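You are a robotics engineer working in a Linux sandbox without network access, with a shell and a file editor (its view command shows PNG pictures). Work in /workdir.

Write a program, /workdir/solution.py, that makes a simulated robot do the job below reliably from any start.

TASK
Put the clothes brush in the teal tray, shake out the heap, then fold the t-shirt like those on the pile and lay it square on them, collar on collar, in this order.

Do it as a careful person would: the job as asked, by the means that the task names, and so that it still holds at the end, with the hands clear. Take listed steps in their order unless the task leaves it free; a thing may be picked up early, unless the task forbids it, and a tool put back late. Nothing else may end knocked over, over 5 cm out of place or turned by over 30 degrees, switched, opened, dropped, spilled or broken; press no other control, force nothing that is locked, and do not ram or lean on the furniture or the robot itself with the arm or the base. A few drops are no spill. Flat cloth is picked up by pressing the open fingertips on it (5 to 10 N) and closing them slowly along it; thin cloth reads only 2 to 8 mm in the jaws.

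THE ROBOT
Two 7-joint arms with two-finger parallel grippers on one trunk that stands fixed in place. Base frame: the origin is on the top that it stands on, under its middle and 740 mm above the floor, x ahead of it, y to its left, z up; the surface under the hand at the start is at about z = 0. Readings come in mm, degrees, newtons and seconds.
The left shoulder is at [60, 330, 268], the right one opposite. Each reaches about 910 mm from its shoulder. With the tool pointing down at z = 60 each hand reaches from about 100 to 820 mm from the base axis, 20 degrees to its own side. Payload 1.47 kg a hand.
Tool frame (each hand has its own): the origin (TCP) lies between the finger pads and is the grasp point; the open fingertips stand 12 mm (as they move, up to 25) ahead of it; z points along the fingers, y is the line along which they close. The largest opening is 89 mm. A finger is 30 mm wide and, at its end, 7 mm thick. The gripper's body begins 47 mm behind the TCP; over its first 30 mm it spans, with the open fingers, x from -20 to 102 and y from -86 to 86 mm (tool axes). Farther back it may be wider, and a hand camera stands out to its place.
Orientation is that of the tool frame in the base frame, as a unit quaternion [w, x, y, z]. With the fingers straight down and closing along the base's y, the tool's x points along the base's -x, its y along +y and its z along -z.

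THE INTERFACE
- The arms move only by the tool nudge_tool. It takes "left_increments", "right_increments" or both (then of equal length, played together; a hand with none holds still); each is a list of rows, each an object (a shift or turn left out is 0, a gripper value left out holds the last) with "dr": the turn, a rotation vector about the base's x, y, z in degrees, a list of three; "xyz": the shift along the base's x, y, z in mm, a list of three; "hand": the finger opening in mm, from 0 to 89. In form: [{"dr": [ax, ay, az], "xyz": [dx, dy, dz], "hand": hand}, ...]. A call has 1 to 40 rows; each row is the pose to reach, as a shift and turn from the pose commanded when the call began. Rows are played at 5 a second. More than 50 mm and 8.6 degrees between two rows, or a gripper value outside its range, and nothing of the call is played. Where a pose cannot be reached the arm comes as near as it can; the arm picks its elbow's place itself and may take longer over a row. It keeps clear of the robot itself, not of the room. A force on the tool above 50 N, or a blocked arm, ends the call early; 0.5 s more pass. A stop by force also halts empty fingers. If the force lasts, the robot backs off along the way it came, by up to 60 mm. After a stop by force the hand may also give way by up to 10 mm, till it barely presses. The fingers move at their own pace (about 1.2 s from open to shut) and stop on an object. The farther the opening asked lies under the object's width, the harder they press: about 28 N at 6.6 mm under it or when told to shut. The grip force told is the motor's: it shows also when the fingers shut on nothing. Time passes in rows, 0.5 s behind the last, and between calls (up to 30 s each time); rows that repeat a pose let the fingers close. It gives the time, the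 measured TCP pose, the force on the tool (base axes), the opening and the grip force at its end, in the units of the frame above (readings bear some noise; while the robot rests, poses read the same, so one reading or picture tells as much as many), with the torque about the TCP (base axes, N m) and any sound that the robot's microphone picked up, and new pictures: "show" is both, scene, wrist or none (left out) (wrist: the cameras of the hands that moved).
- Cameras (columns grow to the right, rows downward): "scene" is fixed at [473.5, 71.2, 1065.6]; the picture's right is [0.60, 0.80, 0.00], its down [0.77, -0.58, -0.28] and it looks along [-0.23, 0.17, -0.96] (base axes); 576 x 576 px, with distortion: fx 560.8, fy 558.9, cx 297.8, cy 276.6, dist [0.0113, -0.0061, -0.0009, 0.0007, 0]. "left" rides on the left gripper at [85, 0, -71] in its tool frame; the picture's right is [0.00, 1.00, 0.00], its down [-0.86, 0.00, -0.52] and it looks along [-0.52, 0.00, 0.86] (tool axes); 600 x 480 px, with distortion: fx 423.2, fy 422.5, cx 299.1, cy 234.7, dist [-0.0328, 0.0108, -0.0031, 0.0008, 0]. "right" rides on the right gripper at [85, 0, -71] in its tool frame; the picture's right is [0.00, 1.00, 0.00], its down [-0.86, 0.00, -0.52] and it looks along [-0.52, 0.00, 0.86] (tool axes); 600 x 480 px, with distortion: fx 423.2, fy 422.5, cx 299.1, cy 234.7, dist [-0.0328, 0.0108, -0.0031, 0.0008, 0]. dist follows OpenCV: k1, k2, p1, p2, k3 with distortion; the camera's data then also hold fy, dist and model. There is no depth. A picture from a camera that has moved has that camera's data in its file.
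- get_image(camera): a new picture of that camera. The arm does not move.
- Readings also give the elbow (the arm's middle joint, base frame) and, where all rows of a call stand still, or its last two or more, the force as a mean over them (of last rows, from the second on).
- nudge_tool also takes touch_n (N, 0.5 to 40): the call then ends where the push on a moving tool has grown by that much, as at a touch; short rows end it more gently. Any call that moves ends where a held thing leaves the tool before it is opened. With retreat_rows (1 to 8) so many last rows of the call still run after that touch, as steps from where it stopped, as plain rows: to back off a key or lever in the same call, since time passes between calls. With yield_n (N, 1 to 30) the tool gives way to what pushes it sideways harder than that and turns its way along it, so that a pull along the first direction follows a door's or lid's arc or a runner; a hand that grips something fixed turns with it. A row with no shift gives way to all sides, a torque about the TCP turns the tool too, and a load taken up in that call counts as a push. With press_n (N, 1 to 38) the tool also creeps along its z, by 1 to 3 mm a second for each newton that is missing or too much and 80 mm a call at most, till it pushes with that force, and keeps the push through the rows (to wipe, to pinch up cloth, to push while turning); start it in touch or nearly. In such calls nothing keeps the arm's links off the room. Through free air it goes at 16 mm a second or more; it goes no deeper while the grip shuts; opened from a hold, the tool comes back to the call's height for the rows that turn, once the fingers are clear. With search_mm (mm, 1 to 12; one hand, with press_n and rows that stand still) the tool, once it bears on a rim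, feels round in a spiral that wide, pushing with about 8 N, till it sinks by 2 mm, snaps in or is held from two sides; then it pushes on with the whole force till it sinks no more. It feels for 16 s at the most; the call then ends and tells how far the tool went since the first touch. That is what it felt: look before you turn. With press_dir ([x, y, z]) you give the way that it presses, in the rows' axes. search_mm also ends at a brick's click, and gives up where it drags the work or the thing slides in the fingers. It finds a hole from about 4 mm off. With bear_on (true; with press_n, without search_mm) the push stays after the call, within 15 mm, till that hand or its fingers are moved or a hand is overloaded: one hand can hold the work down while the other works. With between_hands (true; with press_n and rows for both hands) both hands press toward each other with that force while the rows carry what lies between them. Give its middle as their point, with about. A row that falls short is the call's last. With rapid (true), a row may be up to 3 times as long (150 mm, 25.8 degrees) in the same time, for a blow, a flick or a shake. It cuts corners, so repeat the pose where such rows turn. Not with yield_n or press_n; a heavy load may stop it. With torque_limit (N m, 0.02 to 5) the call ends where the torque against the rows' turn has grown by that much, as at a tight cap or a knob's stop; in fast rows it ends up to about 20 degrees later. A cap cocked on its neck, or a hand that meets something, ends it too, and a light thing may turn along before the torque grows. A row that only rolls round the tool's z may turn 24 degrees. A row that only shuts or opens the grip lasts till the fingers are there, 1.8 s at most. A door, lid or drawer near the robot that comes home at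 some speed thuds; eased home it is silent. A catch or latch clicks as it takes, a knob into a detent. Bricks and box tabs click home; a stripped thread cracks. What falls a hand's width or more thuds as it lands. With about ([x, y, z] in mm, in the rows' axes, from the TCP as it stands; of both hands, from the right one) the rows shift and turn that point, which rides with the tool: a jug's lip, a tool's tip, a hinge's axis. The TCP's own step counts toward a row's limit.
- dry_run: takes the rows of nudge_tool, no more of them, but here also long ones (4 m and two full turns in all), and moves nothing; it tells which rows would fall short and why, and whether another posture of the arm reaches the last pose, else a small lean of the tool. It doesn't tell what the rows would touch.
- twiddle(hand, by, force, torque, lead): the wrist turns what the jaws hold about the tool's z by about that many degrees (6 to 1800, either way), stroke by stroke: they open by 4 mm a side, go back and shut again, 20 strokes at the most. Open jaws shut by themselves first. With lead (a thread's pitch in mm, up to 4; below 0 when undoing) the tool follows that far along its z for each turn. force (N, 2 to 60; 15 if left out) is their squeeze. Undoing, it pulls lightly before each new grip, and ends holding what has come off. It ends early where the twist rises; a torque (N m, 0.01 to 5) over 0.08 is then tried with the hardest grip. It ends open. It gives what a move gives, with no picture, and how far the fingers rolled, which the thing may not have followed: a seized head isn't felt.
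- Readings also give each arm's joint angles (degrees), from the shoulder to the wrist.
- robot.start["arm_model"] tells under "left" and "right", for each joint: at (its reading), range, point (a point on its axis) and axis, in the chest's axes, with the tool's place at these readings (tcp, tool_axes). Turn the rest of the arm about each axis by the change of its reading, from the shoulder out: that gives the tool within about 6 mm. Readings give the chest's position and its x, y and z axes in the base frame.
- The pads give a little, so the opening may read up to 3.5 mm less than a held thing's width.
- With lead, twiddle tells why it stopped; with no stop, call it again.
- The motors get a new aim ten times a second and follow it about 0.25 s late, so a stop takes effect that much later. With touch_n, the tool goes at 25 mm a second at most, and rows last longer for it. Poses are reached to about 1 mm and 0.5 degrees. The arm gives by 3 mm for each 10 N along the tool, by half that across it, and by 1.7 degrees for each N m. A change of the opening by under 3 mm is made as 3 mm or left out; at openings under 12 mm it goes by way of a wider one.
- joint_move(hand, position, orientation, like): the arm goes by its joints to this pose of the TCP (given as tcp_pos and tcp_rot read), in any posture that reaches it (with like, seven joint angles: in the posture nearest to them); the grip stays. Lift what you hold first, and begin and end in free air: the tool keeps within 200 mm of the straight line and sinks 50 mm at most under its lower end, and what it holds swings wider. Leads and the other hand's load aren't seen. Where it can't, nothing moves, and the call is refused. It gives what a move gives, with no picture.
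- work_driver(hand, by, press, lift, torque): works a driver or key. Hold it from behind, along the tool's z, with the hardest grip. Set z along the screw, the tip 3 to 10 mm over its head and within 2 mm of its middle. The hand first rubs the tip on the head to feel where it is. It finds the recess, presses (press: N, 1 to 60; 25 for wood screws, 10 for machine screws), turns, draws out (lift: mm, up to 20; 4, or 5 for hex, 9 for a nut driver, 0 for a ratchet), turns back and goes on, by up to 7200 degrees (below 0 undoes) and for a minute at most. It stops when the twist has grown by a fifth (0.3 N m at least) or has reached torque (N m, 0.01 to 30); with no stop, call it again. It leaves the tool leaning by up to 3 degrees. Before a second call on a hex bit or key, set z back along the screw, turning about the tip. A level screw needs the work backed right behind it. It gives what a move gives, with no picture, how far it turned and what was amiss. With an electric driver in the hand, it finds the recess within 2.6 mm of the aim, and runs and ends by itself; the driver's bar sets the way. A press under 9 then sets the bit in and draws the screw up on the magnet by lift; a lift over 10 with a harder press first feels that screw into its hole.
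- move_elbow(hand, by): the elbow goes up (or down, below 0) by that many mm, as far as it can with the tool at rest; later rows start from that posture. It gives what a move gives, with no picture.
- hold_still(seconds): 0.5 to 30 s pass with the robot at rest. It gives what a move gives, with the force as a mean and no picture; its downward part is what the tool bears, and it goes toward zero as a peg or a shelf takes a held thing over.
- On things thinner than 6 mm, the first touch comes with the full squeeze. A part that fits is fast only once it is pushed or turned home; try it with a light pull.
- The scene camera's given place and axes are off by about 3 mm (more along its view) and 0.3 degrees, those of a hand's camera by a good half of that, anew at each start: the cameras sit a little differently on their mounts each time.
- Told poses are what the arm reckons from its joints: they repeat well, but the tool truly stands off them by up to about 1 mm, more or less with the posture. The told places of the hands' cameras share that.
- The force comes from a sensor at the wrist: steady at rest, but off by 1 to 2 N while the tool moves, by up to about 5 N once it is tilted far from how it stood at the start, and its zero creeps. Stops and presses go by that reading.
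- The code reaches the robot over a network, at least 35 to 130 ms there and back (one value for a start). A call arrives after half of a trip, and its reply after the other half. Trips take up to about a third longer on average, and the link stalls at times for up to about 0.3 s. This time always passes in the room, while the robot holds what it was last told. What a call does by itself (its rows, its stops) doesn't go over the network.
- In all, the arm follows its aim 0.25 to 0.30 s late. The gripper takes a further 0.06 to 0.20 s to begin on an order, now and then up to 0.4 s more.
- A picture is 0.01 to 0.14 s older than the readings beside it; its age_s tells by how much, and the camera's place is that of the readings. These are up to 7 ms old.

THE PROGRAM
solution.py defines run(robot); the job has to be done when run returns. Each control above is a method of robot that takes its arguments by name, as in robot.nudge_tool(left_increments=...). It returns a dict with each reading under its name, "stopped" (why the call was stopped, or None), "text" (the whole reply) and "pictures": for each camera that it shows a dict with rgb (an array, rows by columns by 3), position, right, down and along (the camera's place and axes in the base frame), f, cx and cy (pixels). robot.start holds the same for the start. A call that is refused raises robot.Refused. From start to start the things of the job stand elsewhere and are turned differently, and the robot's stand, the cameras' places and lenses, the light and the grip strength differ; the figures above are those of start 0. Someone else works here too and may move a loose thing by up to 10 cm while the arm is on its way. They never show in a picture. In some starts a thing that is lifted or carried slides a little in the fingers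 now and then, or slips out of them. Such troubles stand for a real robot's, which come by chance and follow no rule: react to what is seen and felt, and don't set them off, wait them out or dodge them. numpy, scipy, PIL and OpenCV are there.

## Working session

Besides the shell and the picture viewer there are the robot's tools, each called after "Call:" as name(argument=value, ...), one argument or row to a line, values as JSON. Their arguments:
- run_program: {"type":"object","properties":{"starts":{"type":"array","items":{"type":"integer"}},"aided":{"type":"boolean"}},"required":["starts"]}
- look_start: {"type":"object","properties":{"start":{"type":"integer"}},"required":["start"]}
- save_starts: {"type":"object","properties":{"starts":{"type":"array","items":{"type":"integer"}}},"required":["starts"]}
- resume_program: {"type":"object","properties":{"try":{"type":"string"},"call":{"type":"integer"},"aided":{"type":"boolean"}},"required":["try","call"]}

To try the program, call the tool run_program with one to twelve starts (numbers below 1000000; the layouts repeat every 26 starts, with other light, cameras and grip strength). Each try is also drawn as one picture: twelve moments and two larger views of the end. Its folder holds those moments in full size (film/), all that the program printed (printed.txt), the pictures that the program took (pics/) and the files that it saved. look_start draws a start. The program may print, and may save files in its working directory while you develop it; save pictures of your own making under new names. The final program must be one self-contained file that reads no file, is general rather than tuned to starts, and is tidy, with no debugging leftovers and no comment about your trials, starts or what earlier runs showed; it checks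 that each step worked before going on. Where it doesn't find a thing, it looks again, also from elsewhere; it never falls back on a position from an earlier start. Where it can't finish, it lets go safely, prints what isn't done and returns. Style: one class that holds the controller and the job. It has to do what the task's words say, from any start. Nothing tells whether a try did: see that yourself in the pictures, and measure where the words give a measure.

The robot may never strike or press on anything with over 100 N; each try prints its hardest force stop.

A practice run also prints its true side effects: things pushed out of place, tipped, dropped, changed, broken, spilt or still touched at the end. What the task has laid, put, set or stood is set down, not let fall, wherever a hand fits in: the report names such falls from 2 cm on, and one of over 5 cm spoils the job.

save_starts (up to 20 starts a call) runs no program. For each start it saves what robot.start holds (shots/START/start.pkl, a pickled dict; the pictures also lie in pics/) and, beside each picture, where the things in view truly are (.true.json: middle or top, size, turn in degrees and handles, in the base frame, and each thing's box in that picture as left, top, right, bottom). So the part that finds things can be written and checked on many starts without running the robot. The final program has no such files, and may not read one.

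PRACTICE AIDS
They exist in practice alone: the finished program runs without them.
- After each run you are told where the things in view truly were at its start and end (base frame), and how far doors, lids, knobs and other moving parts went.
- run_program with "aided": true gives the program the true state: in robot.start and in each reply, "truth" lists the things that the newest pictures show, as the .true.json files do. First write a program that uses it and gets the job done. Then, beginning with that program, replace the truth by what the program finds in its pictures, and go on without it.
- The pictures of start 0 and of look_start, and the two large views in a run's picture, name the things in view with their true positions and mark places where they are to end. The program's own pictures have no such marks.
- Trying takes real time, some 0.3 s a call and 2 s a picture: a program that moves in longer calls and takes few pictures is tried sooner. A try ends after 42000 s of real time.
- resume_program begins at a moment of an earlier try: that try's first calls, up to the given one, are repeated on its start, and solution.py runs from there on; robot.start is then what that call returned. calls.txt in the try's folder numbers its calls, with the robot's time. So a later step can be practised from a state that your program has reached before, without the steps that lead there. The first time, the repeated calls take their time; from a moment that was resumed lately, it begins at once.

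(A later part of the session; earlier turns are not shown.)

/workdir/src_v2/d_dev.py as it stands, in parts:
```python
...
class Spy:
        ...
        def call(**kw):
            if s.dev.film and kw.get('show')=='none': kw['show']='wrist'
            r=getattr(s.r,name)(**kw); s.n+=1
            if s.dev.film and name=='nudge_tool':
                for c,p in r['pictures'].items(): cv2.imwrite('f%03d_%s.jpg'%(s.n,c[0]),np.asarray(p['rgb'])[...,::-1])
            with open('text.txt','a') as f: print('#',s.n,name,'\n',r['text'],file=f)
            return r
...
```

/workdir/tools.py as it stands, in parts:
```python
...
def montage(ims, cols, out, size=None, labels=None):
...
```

View /workdir/tmp/m.png

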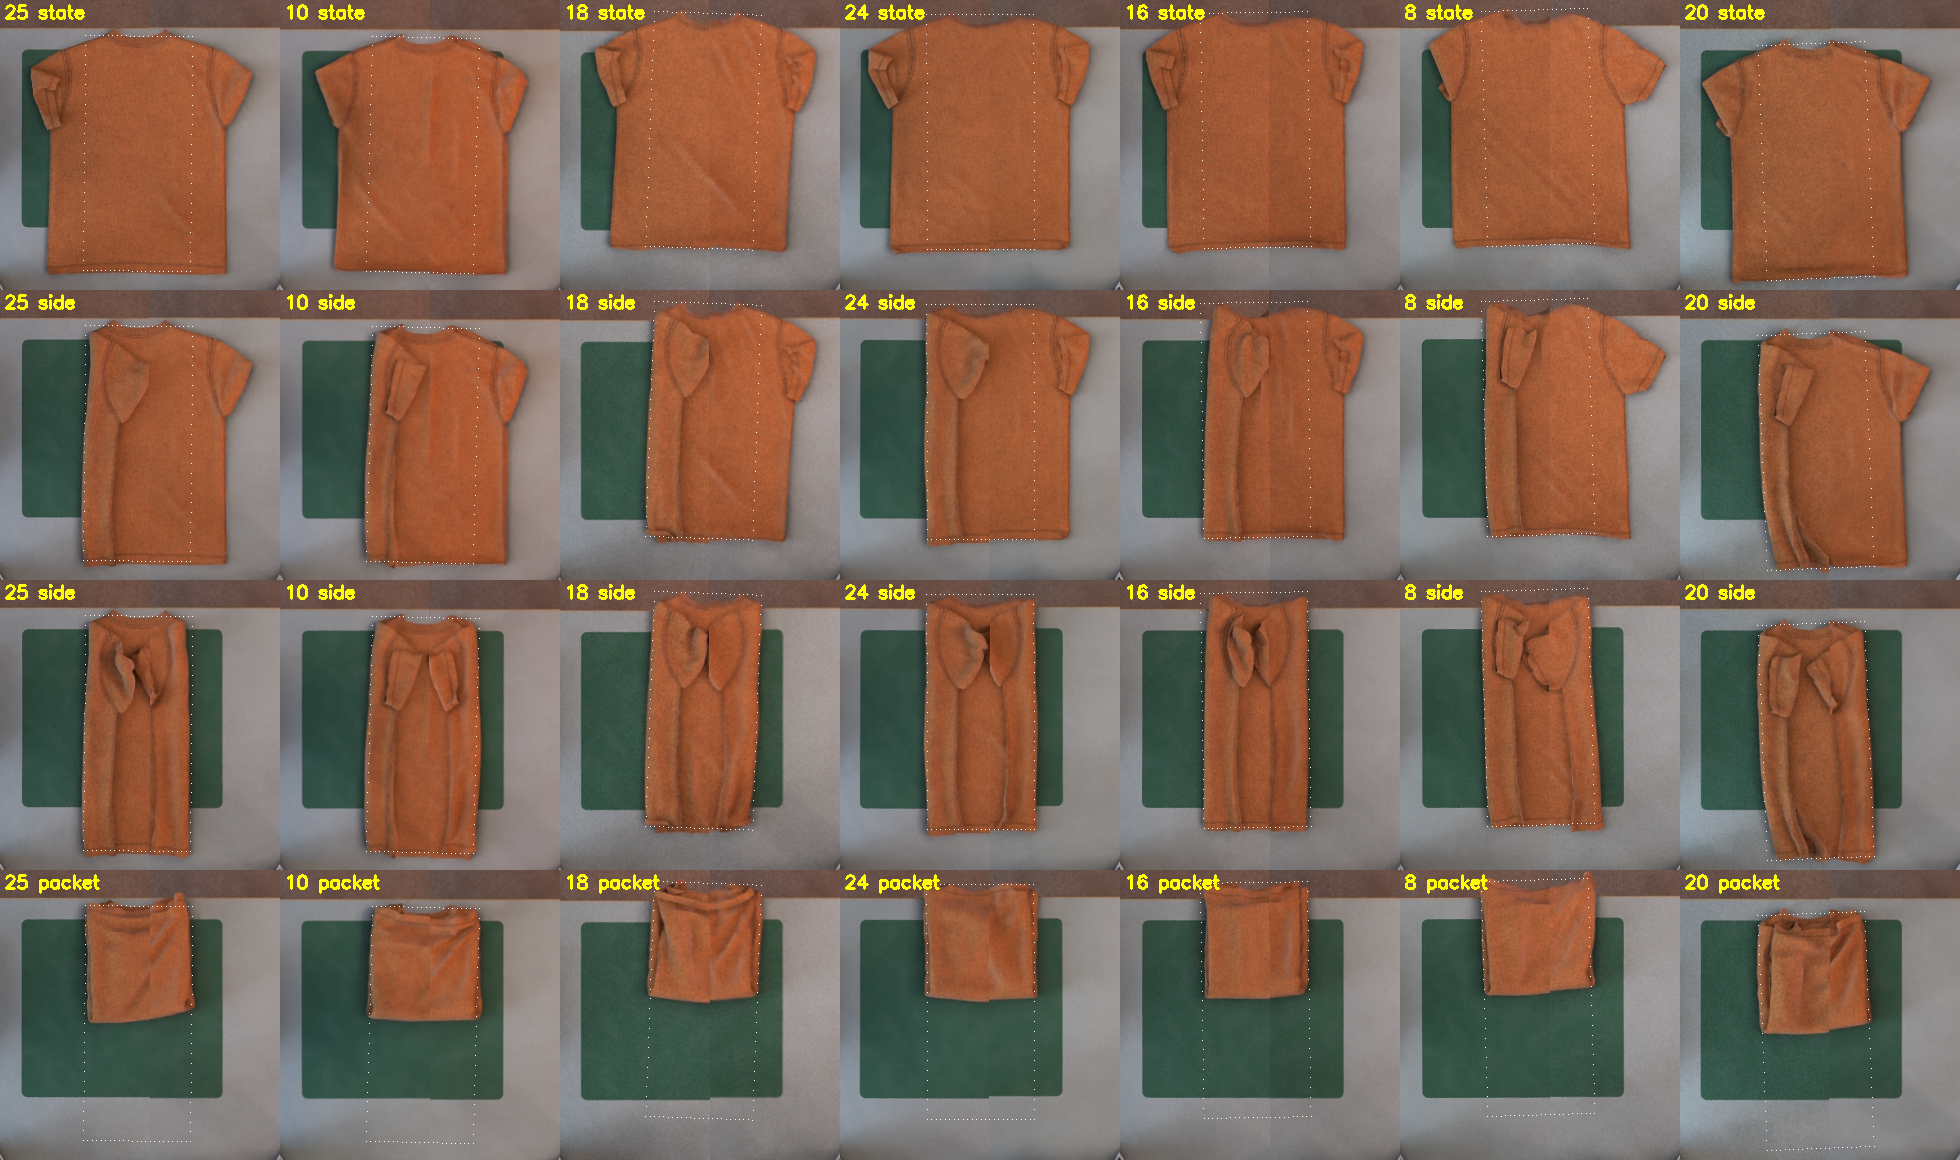

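```bash
cd /workdir && tail -22 runs/009_start25/log.txt | cut -c1-190; tail -12 runs/009_start10/log.txt | cut -c1-190; ls runs/009_start25/f0[567]* | tr '\n' ' ' | sed 's/runs.009_start25.//g'; cat > fv.py <<'E'
"""python3 fv.py OUT cols width  dir:call,call..[:hand] ... : montage of dev hand-camera frames"""
import sys,glob,cv2
from tools import montage
ims=[];lab=[]; w=int(sys.argv[3])
for a in sys.argv[4:]:
    p=a.split(':'); d=glob.glob('runs/'+p[0].replace('_','_start'))[0]
    for c in p[1].split(','):
        for f in sorted(glob.glob(f'{d}/f{int(c):03d}_[{p[2] if len(p)>2 else "lr"}].jpg') if c.isdigit() else glob.glob(f'{d}/n_{c}.png')):
            im=cv2.convertScaleAbs(cv2.imread(f),alpha=1.4); ims.append(cv2.resize(im,(w,w*im.shape[0]//im.shape[1]),interpolation=cv2.INTER_AREA)); lab.append(p[0][4:]+' '+f.split('/')[-1][:-4])
montage(ims,int(sys.argv[2]),sys.argv[1],labels=lab); print(len(ims))
E
python3 fv.py tmp/m.png 6 320 009_25:62,63,64,65,66,69,72,75:l 009_25:above_scene,down_scene 009_25:72,75:r 009_10:64,65,66,67,68,71,74,77:l 009_10:above_scene,down_scene 009_10:74,77:r
```

```text
#43 117/3558 stretch 330 1.0 | l [400,145,490] o3.2 Fz-0.4 r [400,-184,490] o3.6 Fz-0.4
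#44 118/3591 stretch 348 2.9 | l [399,153,490] o3.2 Fz-0.4 r [399,-193,489] o3.6 Fz-0.8
#48 130/3966 state v06 shoulders 20.0 ([127,5] [1,-0.01]) | l [370,260,490] o88.8 Fz0.0 r [370,-300,490] o88.8 Fz0.0
#48 130/3966 open? 0 (7 6 12) 0.0 | l [370,260,490] o88.8 Fz0.0 r [370,-300,490] o88.8 Fz0.0
#49 135/4010 pressed | l [526,204,3] o40.8 Fz6.5 r [136,174,2] o40.4 Fz5.7
#50 138/4150 pinched | l [524,40,10] o3.2 Fz1.2 r [135,81,9] o2.8 Fz0.8
#52 143/4251 side v07 ([127,5] [1,-0.01]) | l [369,260,490] o88.4 Fz0.0 r [369,-300,490] o88.4 Fz0.0
#53 146/4285 pressed | l [136,-165,2] o40.0 Fz5.0 r [514,-213,3] o40.4 Fz5.7
#54 150/4489 pinched | l [137,-71,13] o2.8 Fz0.6 r [515,-29,12] o4.8 Fz0.7
#56 155/4598 side v08 ([127,5] [1,-0.01]) | l [371,260,491] o88.4 Fz0.0 r [369,-301,490] o88.8 Fz0.0
#57 158/4631 pressed | l [128,88,4] o44.0 Fz4.0 r [126,-76,4] o44.4 Fz2.7
#58 164/4925 pinched | l [561,83,15] o4.0 Fz0.1 r [560,-80,16] o3.6 Fz0.7
#61 171/5064 packet v09 ([127,5] [1,-0.01]) | l [370,260,490] o88.8 Fz0.0 r [370,-300,490] o88.8 Fz0.0
#61 171/5064 plan 244.2 [498,479] 276.2 -4.8 78.7 612.0 46 | l [370,260,490] o88.8 Fz0.0 r [370,-300,490] o88.8 Fz0.0
#62 174/5110 pressed | l [381,75,4] o46.8 Fz8.6 r [381,-80,4] o46.8 Fz7.1
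#63 175/5161 half | l [385,75,6] o34.8 Fz10.2 r [386,-80,5] o34.4 Fz7.9
#64 176/5264 scooped | l [401,75,9] o9.2 Fz5.8 r [400,-79,10] o8.0 Fz8.1
#65 178/5320 raised | l [416,76,52] o8.8 Fz-0.4 r [414,-81,52] o7.2 Fz0.2
#66 180/5442 lifted | l [593,75,272] o8.4 Fz-0.2 r [592,-83,272] o6.8 Fz0.1
#69 184/5627 above | l [267,514,290] o8.4 Fz-0.3 r [269,357,290] o6.8 Fz-0.4
#72 188/5826 down | l [482,514,66] o8.8 Fz5.2 r [483,357,68] o6.8 Fz3.9
#77 195/5956 final v10 ([406,435] [1,0]) | l [400,545,450] o88.8 Fz0.0 r [371,-99,350] o88.8 Fz0.1
#59 158/4630 pressed | l [130,82,4] o44.4 Fz2.9 r [118,-90,3] o44.4 Fz3.4
#60 163/4900 pinched | l [561,71,17] o4.4 Fz1.5 r [558,-101,17] o3.3 Fz1.2
#63 170/5027 packet v09 ([124,-1] [1,-0.03]) | l [370,259,490] o88.4 Fz0.0 r [370,-300,490] o88.9 Fz0.0
#63 170/5027 plan 248.3 [470,472] 280.3 -4.0 84.4 608.0 46 | l [370,259,490] o88.4 Fz0.0 r [370,-300,490] o88.9 Fz0.0
#64 173/5078 pressed | l [385,73,4] o46.4 Fz5.2 r [380,-96,3] o46.4 Fz4.7
#65 174/5134 half | l [389,72,6] o34.3 Fz6.2 r [385,-95,5] o34.1 Fz5.3
#66 176/5250 scooped | l [404,72,9] o8.8 Fz5.7 r [399,-95,8] o8.8 Fz4.8
#67 177/5319 raised | l [419,73,50] o7.9 Fz0.0 r [414,-97,51] o8.4 Fz0.1
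#68 179/5451 lifted | l [593,69,266] o7.9 Fz-0.5 r [589,-101,266] o7.9 Fz-0.4
#71 184/5663 above | l [263,535,286] o7.9 Fz-0.2 r [252,366,285] o7.9 Fz-0.6
#74 188/5878 down | l [473,522,65] o8.4 Fz3.1 r [461,353,66] o8.4 Fz2.1
#79 194/5992 final v10 ([393,441] [1,-0.07]) | l [400,546,450] o88.9 Fz0.0 r [370,-100,350] o88.9 Fz-0.3
f050_l.jpg f050_r.jpg f051_l.jpg f051_r.jpg f052_l.jpg f052_r.jpg f053_l.jpg f053_r.jpg f054_l.jpg f054_r.jpg f055_l.jpg f055_r.jpg f056_l.jpg f056_r.jpg f057_l.jpg f057_r.jpg f058_l.jpg f058_r.jpg f059_l.jpg f059_r.jpg f060_l.jpg f061_l.jpg f061_r.jpg f062_l.jpg f062_r.jpg f063_l.jpg f063_r.jpg f064_l.jpg f064_r.jpg f065_l.jpg f065_r.jpg f066_l.jpg f066_r.jpg f069_l.jpg f069_r.jpg f072_l.jpg f072_r.jpg f075_l.jpg f075_r.jpg f076_r.jpg f077_l.jpg 24
```

View /workdir/tmp/m.png

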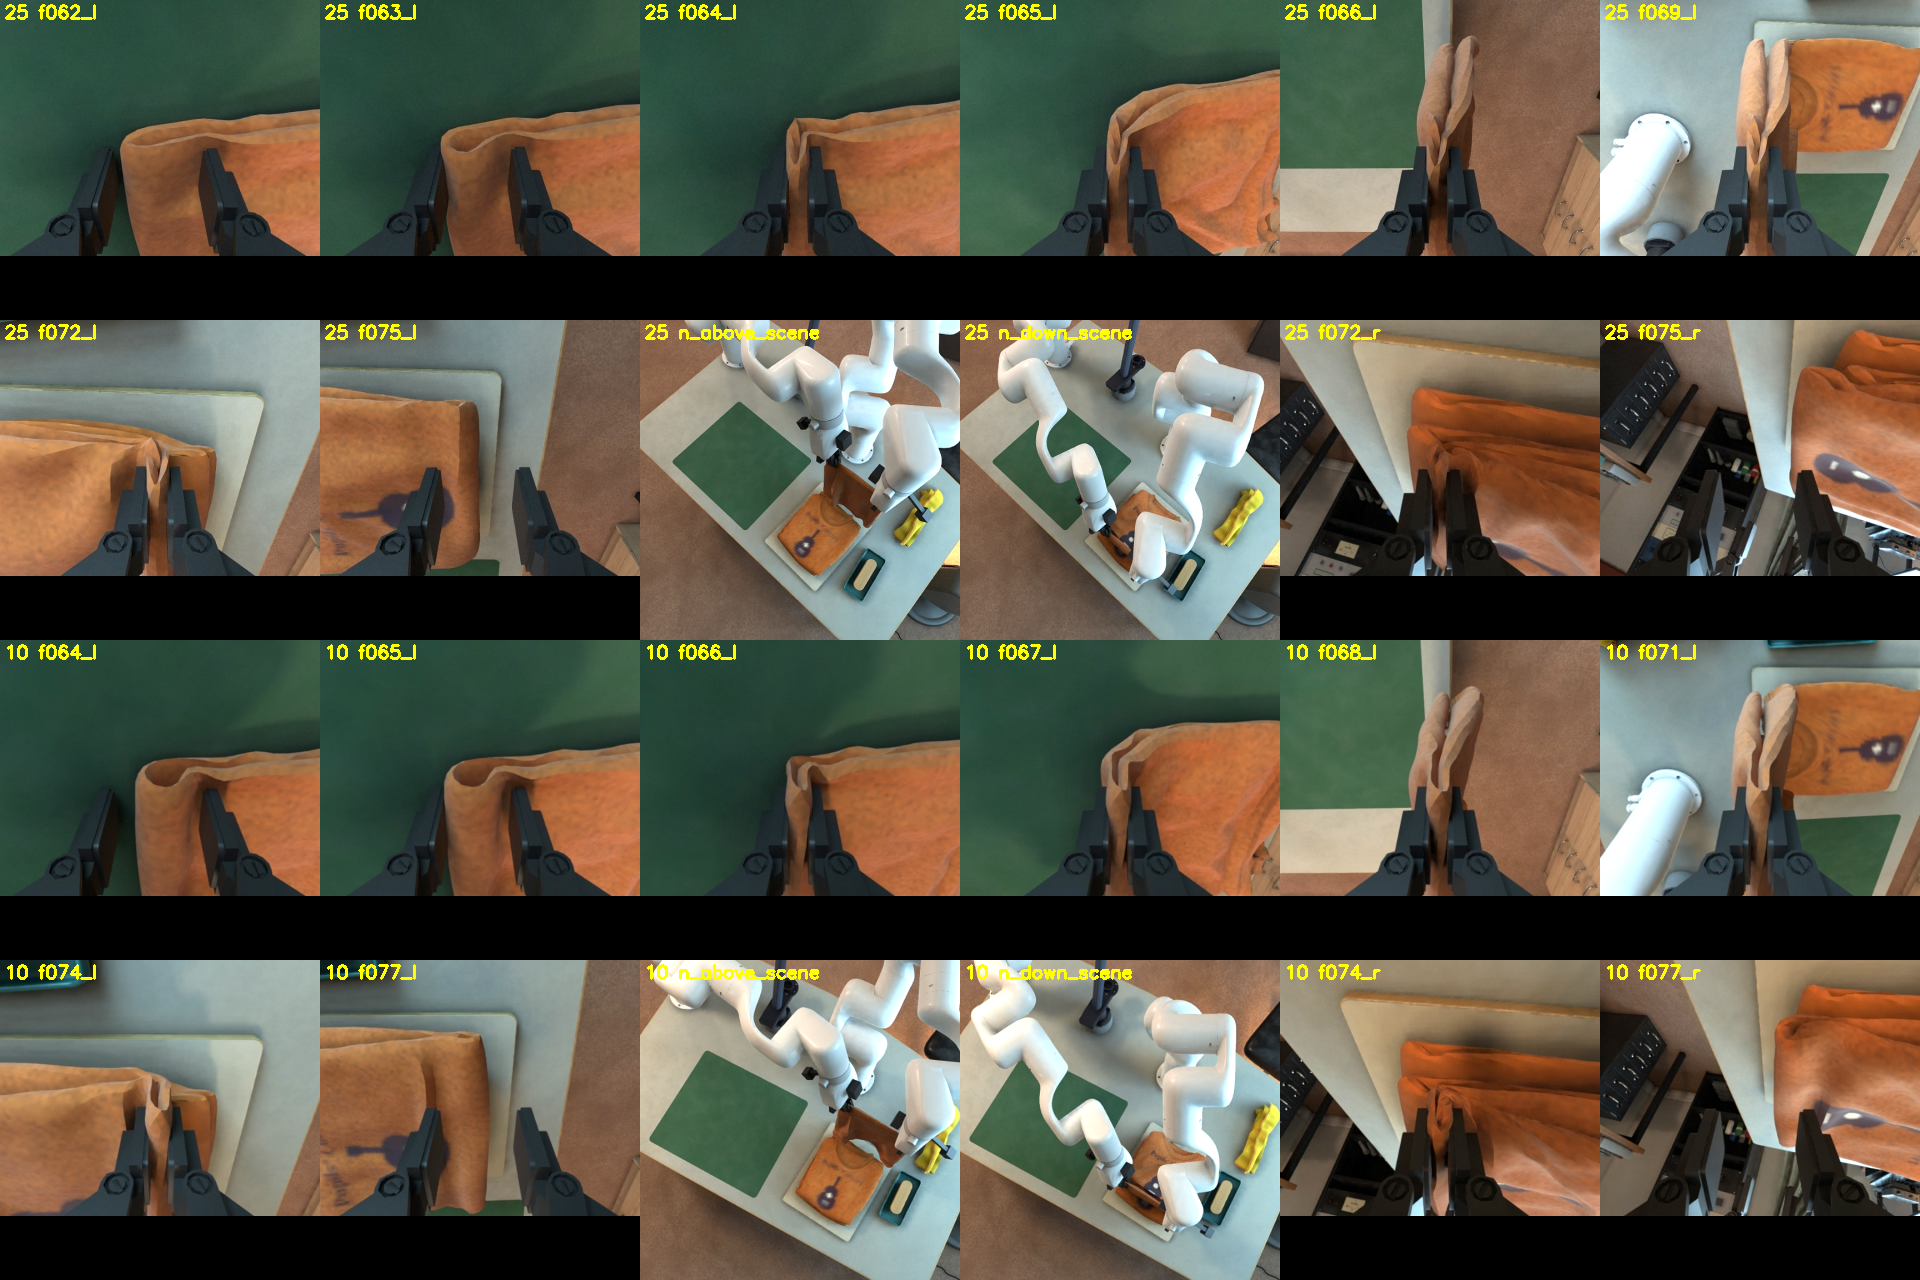

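```bash
cd /workdir && grep -E "pressed|pinched" runs/009_start{10,18,20,24}/log.txt | awk '{print}' | cut -c10-150 | grep -E "#(5[0-9]|6[0-9]|7[0-9]) " | head -40; python3 fv.py tmp/m.png 6 320 009_25:57,58,59 009_10:59,60,61 009_25:53,54,55 009_25:49,50,51
```

```text
start10/log.txt:#51 134/4051 pressed | l [521,193,3] o40.5 Fz6.4 r [145,160,3] o40.5 Fz8.9
start10/log.txt:#52 138/4205 pinched | l [515,27,9] o4.0 Fz1.0 r [142,80,9] o3.3 Fz2.7
start10/log.txt:#55 146/4331 pressed | l [137,-164,2] o40.5 Fz4.0 r [504,-206,3] o40.7 Fz7.1
start10/log.txt:#56 150/4511 pinched | l [139,-81,12] o3.3 Fz0.6 r [506,-57,12] o4.8 Fz1.0
start10/log.txt:#59 158/4630 pressed | l [130,82,4] o44.4 Fz2.9 r [118,-90,3] o44.4 Fz3.4
start10/log.txt:#60 163/4900 pinched | l [561,71,17] o4.4 Fz1.5 r [558,-101,17] o3.3 Fz1.2
start10/log.txt:#64 173/5078 pressed | l [385,73,4] o46.4 Fz5.2 r [380,-96,3] o46.4 Fz4.7
start18/log.txt:#51 138/4195 pressed | l [174,159,2] o40.8 Fz6.7 r [179,-154,2] o40.3 Fz6.6
start18/log.txt:#52 143/4363 pinched | l [400,137,490] o2.9 Fz-0.3 r [400,-177,490] o2.9 Fz-0.3
start18/log.txt:#58 161/4749 pressed | l [174,159,2] o40.8 Fz6.9 r [177,-155,2] o40.8 Fz6.3
start18/log.txt:#59 165/4983 pinched | l [400,138,490] o4.0 Fz-0.5 r [400,-178,490] o3.5 Fz-0.4
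start18/log.txt:#66 185/5418 pressed | l [562,196,3] o40.8 Fz7.6 r [190,169,3] o40.8 Fz7.4
start18/log.txt:#67 188/5565 pinched | l [555,18,9] o3.5 Fz1.4 r [186,75,9] o2.9 Fz0.7
start18/log.txt:#70 196/5688 pressed | l [182,-164,3] o40.0 Fz5.6 r [549,-222,3] o40.3 Fz6.0
start18/log.txt:#71 200/5853 pinched | l [185,-81,12] o2.9 Fz0.6 r [555,-46,13] o3.5 Fz0.7
start18/log.txt:#74 208/5976 pressed | l [173,83,4] o44.0 Fz2.7 r [177,-77,4] o44.0 Fz5.7
start18/log.txt:#75 213/6171 pinched | l [609,67,16] o3.2 Fz1.4 r [602,-93,16] o3.2 Fz0.9
start18/log.txt:#79 223/6297 pressed | l [625,70,-3] o52.0 Fz2.3 r [619,-103,-3] o52.0 Fz2.8
start20/log.txt:#57 155/4676 pressed | l [202,-218,2] o39.7 Fz3.8 r [511,-210,2] o40.0 Fz4.0
start20/log.txt:#58 160/4901 pinched | l [400,134,490] o2.3 Fz-0.5 r [400,-176,490] o3.2 Fz-0.1
start20/log.txt:#64 178/5338 pressed | l [497,219,3] o40.0 Fz6.2 r [118,165,3] o40.3 Fz6.1
start20/log.txt:#65 181/5469 pinched | l [503,52,10] o3.5 Fz1.0 r [122,76,10] o3.5 Fz2.0
start20/log.txt:#68 189/5589 pressed | l [132,-167,2] o40.3 Fz4.2 r [506,-207,3] o40.0 Fz6.8
start20/log.txt:#69 193/5756 pinched | l [129,-81,13] o3.2 Fz0.0 r [497,-11,12] o3.2 Fz0.4
start20/log.txt:#72 201/5879 pressed | l [115,64,5] o44.1 Fz4.6 r [120,-88,3] o44.4 Fz2.6
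start20/log.txt:#73 206/6044 pinched | l [546,82,16] o2.0 Fz-0.5 r [546,-72,16] o4.3 Fz1.6
start20/log.txt:#77 216/6175 pressed | l [570,102,9] o51.6 Fz3.0 r [576,-69,10] o52.5 Fz2.4
start24/log.txt:#50 132/3957 pinched | l [400,135,490] o3.3 Fz0.0 r [399,-175,490] o3.6 Fz-0.3
start24/log.txt:#57 151/4410 pressed | l [530,209,4] o41.1 Fz7.0 r [181,167,2] o39.9 Fz4.1
start24/log.txt:#58 155/4595 pinched | l [529,29,10] o3.9 Fz2.2 r [181,73,10] o3.3 Fz1.7
start24/log.txt:#61 163/4753 pressed | l [187,-168,2] o40.5 Fz4.1 r [569,-210,3] o39.9 Fz5.4
start24/log.txt:#62 167/4962 pinched | l [187,-83,12] o3.3 Fz0.8 r [568,-37,12] o3.6 Fz0.5
start24/log.txt:#65 175/5105 pressed | l [168,78,4] o43.5 Fz2.3 r [171,-92,3] o44.1 Fz2.9
start24/log.txt:#66 180/5372 pinched | l [604,79,17] o3.3 Fz1.0 r [606,-91,16] o3.3 Fz0.0
start24/log.txt:#70 191/5546 pressed | l [626,80,-3] o52.5 Fz2.4 r [627,-92,-4] o52.8 Fz2.0
24
```

```bash
cd /workdir && ls && wc -l src/*.py
```

```text
base.py
exp.py
exp005.py
fake.py
fv.py
kin.py
mk.sh
mock.py
pics
runs
shots
solution.py
src
src_v1
src_v2
start0
sv.py
t1.py
t2.py
t3.py
t4.py
t5.py
tf.py
tfit.py
tk.py
tm.py
tmp
tools.py
tv.py
  130 src/a_head.py
  241 src/b_see.py
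  548 src/c_job.py
   53 src/d_dev.py
   10 src/e_var.py
  982 total
```

```bash
cd /workdir && cat src/a_head.py
```

```text
"""Put the brush in its tray, shake out the t-shirt, fold it and lay it on the pile.

Lengths are in mm and angles in degrees, in the base frame. All seeing is done in top views: the
hand cameras' pictures, projected on a level plane and scaled so that the bare table reads white.
"""
import itertools
import re

import cv2
import numpy as np
from scipy.ndimage import map_coordinates
from scipy.spatial.transform import Rotation

HANDS = ("left", "right")
OTHER = {"left": "right", "right": "left"}
SIDE = {"left": 1, "right": -1}
SHOULDER = {"left": np.array([60.0, 330.0, 268.0]), "right": np.array([60.0, -330.0, 268.0])}

TIP = 24.5                          # the fingertips stand this far ahead of the TCP

CELL = 2.0                          # size of a top view's pixel
CORNER = np.array([40.0, -440.0])   # place of a top view's first pixel
GRID = np.stack(np.meshgrid(np.arange(40, 680, CELL), np.arange(-440, 820, CELL)), -1)

# The flat shirt, as (up from the hem, to the left of its middle line).
HEM_CORNER, ARMPIT, CUFF, SHOULDER_END = np.array([(0, 172), (282, 176), (360, 270), (435, 149.0)])
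MIRROR = np.array([1, -1])
HALF = np.array([(0, 0), HEM_CORNER, ARMPIT, (268, 208), CUFF, SHOULDER_END, (470, 68), (482, 56), (465, 25)])
SHIRT = np.vstack([HALF, HALF[::-1] * MIRROR])
PRINT = np.array([(272, -20), (272, 20), (300, 29), (340, 20), (382, 0), (340, -20), (300, -29)])
SEAMS = [np.array(seam) * (1, side) for side in (1, -1) for seam in (
    [(18, 0), (18, 165)], [ARMPIT, (320, 150), (370, 143), SHOULDER_END], [(465, 72), (450, 45), (446, 0)])]
HEM_LINE, SIDE_LINE = np.array([(50, 172), HEM_CORNER, (0, 0)]), np.array([(20, 172), (260, 176)])
SHOULDER_LINE, CUFF_LINE = np.array([(420, 173), SHOULDER_END, (455, 103)]), np.array([(330, 250), CUFF, (378, 241)])
SHIRT_AREA = 172000.0


# ---------------------------------------------------------------- geometry

def unit(v):
    return np.asarray(v, float) / max(np.linalg.norm(v), 1e-9)


def left_of(v):
    """The vector turned by a quarter turn, anticlockwise."""
    return np.array([-v[1], v[0]])


def heading(v):
    return np.degrees(np.arctan2(v[1], v[0]))


def direction(angle):
    return np.array([np.cos(np.radians(angle)), np.sin(np.radians(angle))])


def wrap(angle, period=360):
    return (angle + period / 2) % period - period / 2


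def tilt(lean):
    """The turn that swings a downward tool toward the level vector lean, by its length."""
    return Rotation.from_rotvec([lean[1], -lean[0], 0], degrees=True)


def attitude(yaw, lean):
    return tilt(lean) * Rotation.from_euler("yz", [180, yaw], degrees=True)


def bearing(hand, point):
    return heading(np.asarray(point[:2]) - SHOULDER[hand][:2])


def lean_to_reach(hand, point):
    """The least lean with which the hand gets to a point far from or close to its shoulder."""
    offset = np.asarray(point, float) - SHOULDER[hand]
    radius = np.hypot(*offset[:2])
    if radius < 220:
        return unit(offset[:2]) * (radius - 220) / 4.7
    angles = np.radians(np.arange(0, 91))
    along = radius * np.sin(angles) - offset[2] * np.cos(angles) - 247 - TIP
    across = np.abs(radius * np.cos(angles) + offset[2] * np.sin(angles)) - 76
    wrist = np.hypot(along, across)
    return unit(offset[:2]) * (np.argmax(wrist < 615) if wrist.min() < 615 else wrist.argmin())


def level_line(hand, point, wish):
    """The closing line nearest to wish on which both fingertips touch, however the hand must lean."""
    lean = lean_to_reach(hand, np.r_[point, 0])
    lines = (direction(heading(wish) + turn) for turn in sorted(range(-90, 91, 3), key=abs))
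    return next(line for line in lines if abs(line @ lean) < 4)


def choose_yaws(points, closings, turn=0.0, ends=None):
    """Yaws for closing along these lines that suit the wrists and keep the cameras apart.

    The hands go on to the points ends, turning by turn on the way.
    """
    ends = ends or points

    def cost(yaws):
        twists = [abs(yaws[h] + t - bearing(h, p[h]) + 180) for h in points
                  for p, t in ((points, 0), (ends, turn))]
        total = sum(twist + 20 * max(0, twist - 165) for twist in twists)
        if len(points) == 2:
            left, right = ([points[h] - k * direction(yaws[h]) for k in (0, 85)] for h in HANDS)
            gap = min(np.linalg.norm(a - b) for a in left for b in right)
            total += 100 * max(0, 125 - gap)
        return total

    options = [wrap(heading(closings[h]) - 90, 180) + np.arange(-540, 181, 180) for h in points]
    return min((dict(zip(points, yaws)) for yaws in itertools.product(*options)), key=cost)


def each(hands=HANDS, step=70, hold=0, **goal):
    """A leg with the same goal for these hands; a value may also be given per hand, as a dict."""
    leg = {h: {k: v[h] if isinstance(v, dict) else v for k, v in goal.items()} for h in hands}
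    return {**leg, "step": step, "hold": hold}


def pair(middle, angle, span):
    """Places of two hands, span apart about middle; angle points from the right to the left."""
    return {h: np.asarray(middle) + SIDE[h] * span / 2 * direction(angle) for h in HANDS}


def airing_place(angle):
    """Where two hands hold the shirt up: toward the nearer hand's side, to keep the arms apart."""
    return np.array([400, -20 - 80 * np.cos(np.radians(angle))])
```

```bash
cd /workdir && cat src/b_see.py
```

```text
# ---------------------------------------------------------------- seeing

def project(picture, points):
    """Columns and rows at which the picture shows these points."""
    rays = points - np.asarray(picture["position"], float)
    depth = np.maximum(rays @ np.asarray(picture["along"]), 1e-3)
    x = np.clip(rays @ np.asarray(picture["right"]) / depth, -2, 2)
    y = np.clip(rays @ np.asarray(picture["down"]) / depth, -2, 2)
    k1, k2, p1, p2, k3 = picture.get("dist", [0] * 5)
    r2 = x * x + y * y
    gain = 1 + r2 * (k1 + r2 * (k2 + r2 * k3))
    u = picture["f"] * (x * gain + 2 * p1 * x * y + p2 * (r2 + 2 * x * x)) + picture["cx"]
    v = picture.get("fy", picture["f"]) * (y * gain + p1 * (r2 + 2 * y * y) + 2 * p2 * x * y)
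    return np.where(r2 < 2, u, -1), v + picture["cy"]


def top_view(pictures, height):
    """Log colours of the plane at this height, relative to the table; NaN where it is unseen."""
    points = np.dstack([GRID, np.full(GRID.shape[:2], height)])
    view = np.full(points.shape, np.nan, np.float32)
    nearest = np.full(GRID.shape[:2], np.inf)
    for picture in pictures:
        rows, columns = picture["rgb"].shape[:2]
        u, v = project(picture, points)
        seen = (u > 1) & (u < columns - 2) & (v > 1) & (v < rows - 2)
        seen &= (v < 0.6 * rows) | (abs(u - columns / 2) < columns / 6)   # above or between fingers
        colours = np.log(4 + cv2.remap(np.asarray(picture["rgb"], np.float32), u.astype(np.float32),
                                       v.astype(np.float32), cv2.INTER_LINEAR))
        red, yellow = hues(colours)
        table = seen & (GRID[..., 0] < 590) & (abs(red + 0.05) < 0.14) & (abs(yellow - 0.08) < 0.18)
        colours -= np.median(colours[table], 0) if table.sum() > 200 else (4.55, 4.6, 4.53)
        distance = np.linalg.norm(GRID - picture["position"][:2], axis=-1)
        better = seen & (distance < nearest)
        view[better], nearest[better] = colours[better], distance[better]
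    return view


def hues(view):
    """How much redder than green, and how much greener than blue, each pixel is."""
    smooth = cv2.GaussianBlur(view, (3, 3), 0)
    return smooth[..., 0] - smooth[..., 1], smooth[..., 1] - smooth[..., 2]


def morph(mask, operation, size):
    kernel = cv2.getStructuringElement(cv2.MORPH_ELLIPSE, (int(size / CELL) | 1,) * 2)
    return cv2.morphologyEx(mask.astype(np.uint8), operation, kernel) > 0


def blobs(mask):
    """The mask's connected parts with their holes filled, the largest first."""
    contours = cv2.findContours(mask.astype(np.uint8), cv2.RETR_EXTERNAL, cv2.CHAIN_APPROX_NONE)[0]
    return [cv2.drawContours(np.zeros(mask.shape, np.uint8), [c], 0, 1, -1) > 0
            for c in sorted(contours, key=cv2.contourArea, reverse=True)[:6]]


def print_mask(view):
    red, yellow = hues(view)
    purple = (red > 0.1) & (yellow < 0.05) & (view[..., 1] < -0.3) & (GRID[..., 0] < 595)
    return morph(purple, cv2.MORPH_OPEN, 6)


def cloth_mask(view):
    red, yellow = hues(view)
    orange = morph((red > 0.3) & (red + yellow > 0.68), cv2.MORPH_OPEN, 6)
    printed = morph(print_mask(view), cv2.MORPH_DILATE, 10) & morph(orange, cv2.MORPH_CLOSE, 90)
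    return morph(orange | printed, cv2.MORPH_CLOSE, 6)


def brush_mask(view):
    red, yellow = hues(view)
    wood = (red > 0.08) & (red < 0.38) & (yellow > 0.16) & (yellow < 0.55)
    return morph(wood & (GRID[..., 0] < 640), cv2.MORPH_OPEN, 14)


def tray_mask(view):
    red, yellow = hues(view)
    return morph((red < -0.35) & (yellow < 0.04), cv2.MORPH_OPEN, 6)


def sample(image, points):
    """The image's values at these places of the plane."""
    cells = (np.asarray(points) - CORNER) / CELL
    return map_coordinates(image.astype(np.float32), [cells[..., 1], cells[..., 0]], order=1)


def rectangle(mask):
    """The smallest rectangle round a mask: middle, long axis, length and width."""
    box = cv2.boxPoints(cv2.minAreaRect(GRID[mask].astype(np.float32))).astype(float)
    short, long = sorted((box[1] - box[0], box[2] - box[1]), key=np.linalg.norm)
    return {"middle": box.mean(0), "axis": unit(long), "length": np.linalg.norm(long) + CELL,
            "width": np.linalg.norm(short) + CELL}


def find_rectangle(mask, lengths, widths):
    """The largest well filled part of the mask with a length and a width in these ranges."""
    for blob in blobs(mask):
        box = rectangle(blob)
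        if (lengths[0] < box["length"] < lengths[1] and widths[0] < box["width"] < widths[1]
                and blob.sum() * CELL ** 2 > 0.7 * box["length"] * box["width"]):
            return box
    return None


def outline(mask):
    """The mask's edge, anticlockwise, as points 3 mm apart."""
    contours = cv2.findContours(mask.astype(np.uint8), cv2.RETR_EXTERNAL, cv2.CHAIN_APPROX_NONE)[0]
    contour = max(contours, key=len)
    points = CORNER + CELL * contour[::1 if cv2.contourArea(contour, True) > 0 else -1, 0]
    points = np.mean([np.roll(points, k, 0) for k in (-1, 0, 1)], 0)
    points = np.vstack([points, points[:1]])
    way = np.r_[0, np.cumsum(np.linalg.norm(np.diff(points, axis=0), axis=1))]
    return np.stack([np.interp(np.arange(0, way[-1], 3), way, points[:, k]) for k in (0, 1)], 1)


def corners(edge, reach=10):
    """Indices of the outline's outward corners, and by how much it turns at each point."""
    before, after = edge - np.roll(edge, reach, 0), np.roll(edge, -reach, 0) - edge
    turn = np.degrees(np.arctan2(before[:, 0] * after[:, 1] - before[:, 1] * after[:, 0],
                                 (before * after).sum(1)))
    peak = np.max([np.roll(turn, k) for k in range(-reach, reach + 1)], 0)
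    return np.flatnonzero((turn > 35) & (turn >= peak)), turn


def grip_point(mask, point, radius=32):
    """A place on the table just inside the cloth at this point of its edge."""
    cloth = GRID[mask & (GRID[..., 0] < 598)]
    nearest = cloth[np.linalg.norm(cloth - point, axis=1).argmin()]
    return cloth[np.linalg.norm(cloth - nearest, axis=1) < radius].mean(0)


def in_frame(frame, points):
    """Points as (up the shirt from its hem, to the left of its middle line)."""
    origin, up = frame
    return (np.asarray(points) - origin) @ np.array([up, left_of(up)]).T


def from_frame(frame, along, across):
    origin, up = frame
    return origin + np.multiply.outer(along, up) + np.multiply.outer(across, left_of(up))


def profile(cloth, axis, stations, half=6):
    """The cloth's lowest and highest other coordinate at these stations of one axis."""
    slices = [cloth[abs(cloth[:, axis] - station) < half, 1 - axis] for station in stations]
    return np.array([(s.min(), s.max()) if len(s) else (np.nan, np.nan) for s in slices])


def table_edge(view):
    """How far ahead the table ends."""
    bare = np.nan_to_num(view[..., 2], nan=-9) > -0.4
    ends = GRID[0, -1 - bare[:, ::-1].argmax(1), 0]
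    return np.median(ends[bare.any(1) & (ends > 560) & (ends < 650)])


def creases(view, mask):
    """The strength of dark lines, seams and folds, on the cloth."""
    shade = cv2.GaussianBlur(np.nan_to_num(view[..., :2].mean(-1)), (0, 0), 0.8)
    valleys = cv2.morphologyEx(shade, cv2.MORPH_BLACKHAT, np.ones((7, 7), np.uint8))
    return valleys * morph(mask & ~morph(print_mask(view), cv2.MORPH_DILATE, 12), cv2.MORPH_ERODE, 12)


def match_shirt(view, mask):
    """The frame in which a flat shirt best explains the cloth's outline, seams and print."""
    step = 3
    clues = [mask, ~mask, morph(mask, cv2.MORPH_GRADIENT, 6) & (GRID[..., 0] < table_edge(view)),
             print_mask(view) & mask, np.clip(creases(view, mask) - 0.05, 0, 0.1)]
    clues = [cv2.blur(clue.astype(np.float32), (step, step))[:400:step, ::step] for clue in clues]

    def drawn(frame, lines, blur=0.0):
        image = np.zeros((121, 121), np.float32)
        lines = [np.round(16 * (from_frame(frame, *line.T) / (step * CELL) + 60)).astype(np.int32) for line in lines]
        if blur:
            return cv2.GaussianBlur(cv2.polylines(image, lines, False, 1, shift=4), (0, 0), blur)
        return cv2.fillPoly(image, lines, 1, shift=4)

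    def fit(angle):
        frame = (-270 * direction(angle), direction(angle))
        whole, body = drawn(frame, [SHIRT]), drawn(frame, [np.clip(SHIRT, (0, -172), (500, 172))])
        weights = [whole, -0.1 * whole - 0.2 * body, 18 * drawn(frame, [SHIRT], 1.2),
                   25 * drawn(frame, [PRINT]), 120 * drawn(frame, SEAMS, 1.0)]
        score = sum(cv2.filter2D(clue, -1, weight, borderType=cv2.BORDER_CONSTANT)
                    for clue, weight in zip(clues, weights))
        row, column = np.unravel_index(score.argmax(), score.shape)
        return score.max(), angle, (GRID[row * step, column * step] + frame[0], frame[1])

    rough = sorted(map(fit, range(0, 360, 6)), key=lambda found: -found[0])[:3]
    fine = (fit(found[1] + turn) for found in rough for turn in (-3, -1.5, 0, 1.5, 3))
    return refine(mask, max(fine, key=lambda found: found[0])[2])


def dotted(line):
    """Points about 8 mm apart along a line."""
    return np.vstack([np.linspace(a, b, int(np.linalg.norm(b - a) / 8) + 2) for a, b in zip(line, line[1:])])


def refine(mask, frame):
    """The frame, shifted and turned a little to fit the outline where that is near the flat shirt's."""
    edge, model = outline(mask), dotted(SHIRT)
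    for _ in range(25):
        gaps = np.linalg.norm(from_frame(frame, *model.T)[:, None] - edge, axis=-1)
        near = (gaps.min(1) < 9) & (edge[gaps.argmin(1), 0] < 600)
        if near.sum() < 50:
            break
        ours, seen = model[near], edge[gaps.argmin(1)[near]]
        spread = (ours - ours.mean(0)).T @ (seen - seen.mean(0))
        up = unit([spread[0, 0] + spread[1, 1], spread[0, 1] - spread[1, 0]])
        frame = (from_frame((seen.mean(0), up), *-ours.mean(0)), up)
    return frame


def misfit(mask, frame, lines, sides=(1, -1)):
    """How far the cloth's outline lies, nearly everywhere, from these lines of the flat shirt's."""
    edge = outline(mask)
    dots = [from_frame(frame, *(dotted(line) * (1, side)).T) for line in lines for side in sides]
    return max(np.percentile(np.linalg.norm(points[:, None] - edge, axis=-1).min(1), 90) for points in dots)


def clear_edges(mask, frame):
    """The shirt's edges that two hands could hold: how doubtful each is, its name and its ends."""
    edges = [(2 * misfit(mask, frame, [HEM_LINE]) - 16, "hem", [HEM_CORNER, HEM_CORNER * MIRROR]),
             (8 + misfit(mask, frame, [SHOULDER_LINE]), "shoulders", [SHOULDER_END, SHOULDER_END * MIRROR])]
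    for side in (1, -1):
        for doubt, line, end in ((35, CUFF_LINE, CUFF), (45, SHOULDER_LINE, SHOULDER_END)):
            edges.append((doubt + misfit(mask, frame, [SIDE_LINE, line], [side]), "side",
                          [HEM_CORNER * (1, side), end * (1, side)]))
    return [(doubt, name, [from_frame(frame, *end + 12 * unit(end - (240, 0))) for end in ends])
            for doubt, name, ends in edges]


def shows_front(view, mask, frame):
    along, across = np.moveaxis(in_frame(frame, GRID), -1, 0)
    return (print_mask(view) & mask & (abs(along - 320) < 75) & (abs(across) < 50)).sum() > 40


def roughness(view, mask, frame):
    """How creased the spread shirt's body and hem are; a smooth one stays under 1."""
    along, across = np.moveaxis(in_frame(frame, GRID), -1, 0)
    lines = creases(view, mask)
    body = (abs(across) < 135) & (along > 30) & (along < 430)
    hem = (abs(across) < 172) & (along > 0) & (along < 80)
    return max((lines[body] > 0.15).mean() / 0.012, (lines[hem] > 0.2).mean() / 0.03)
```

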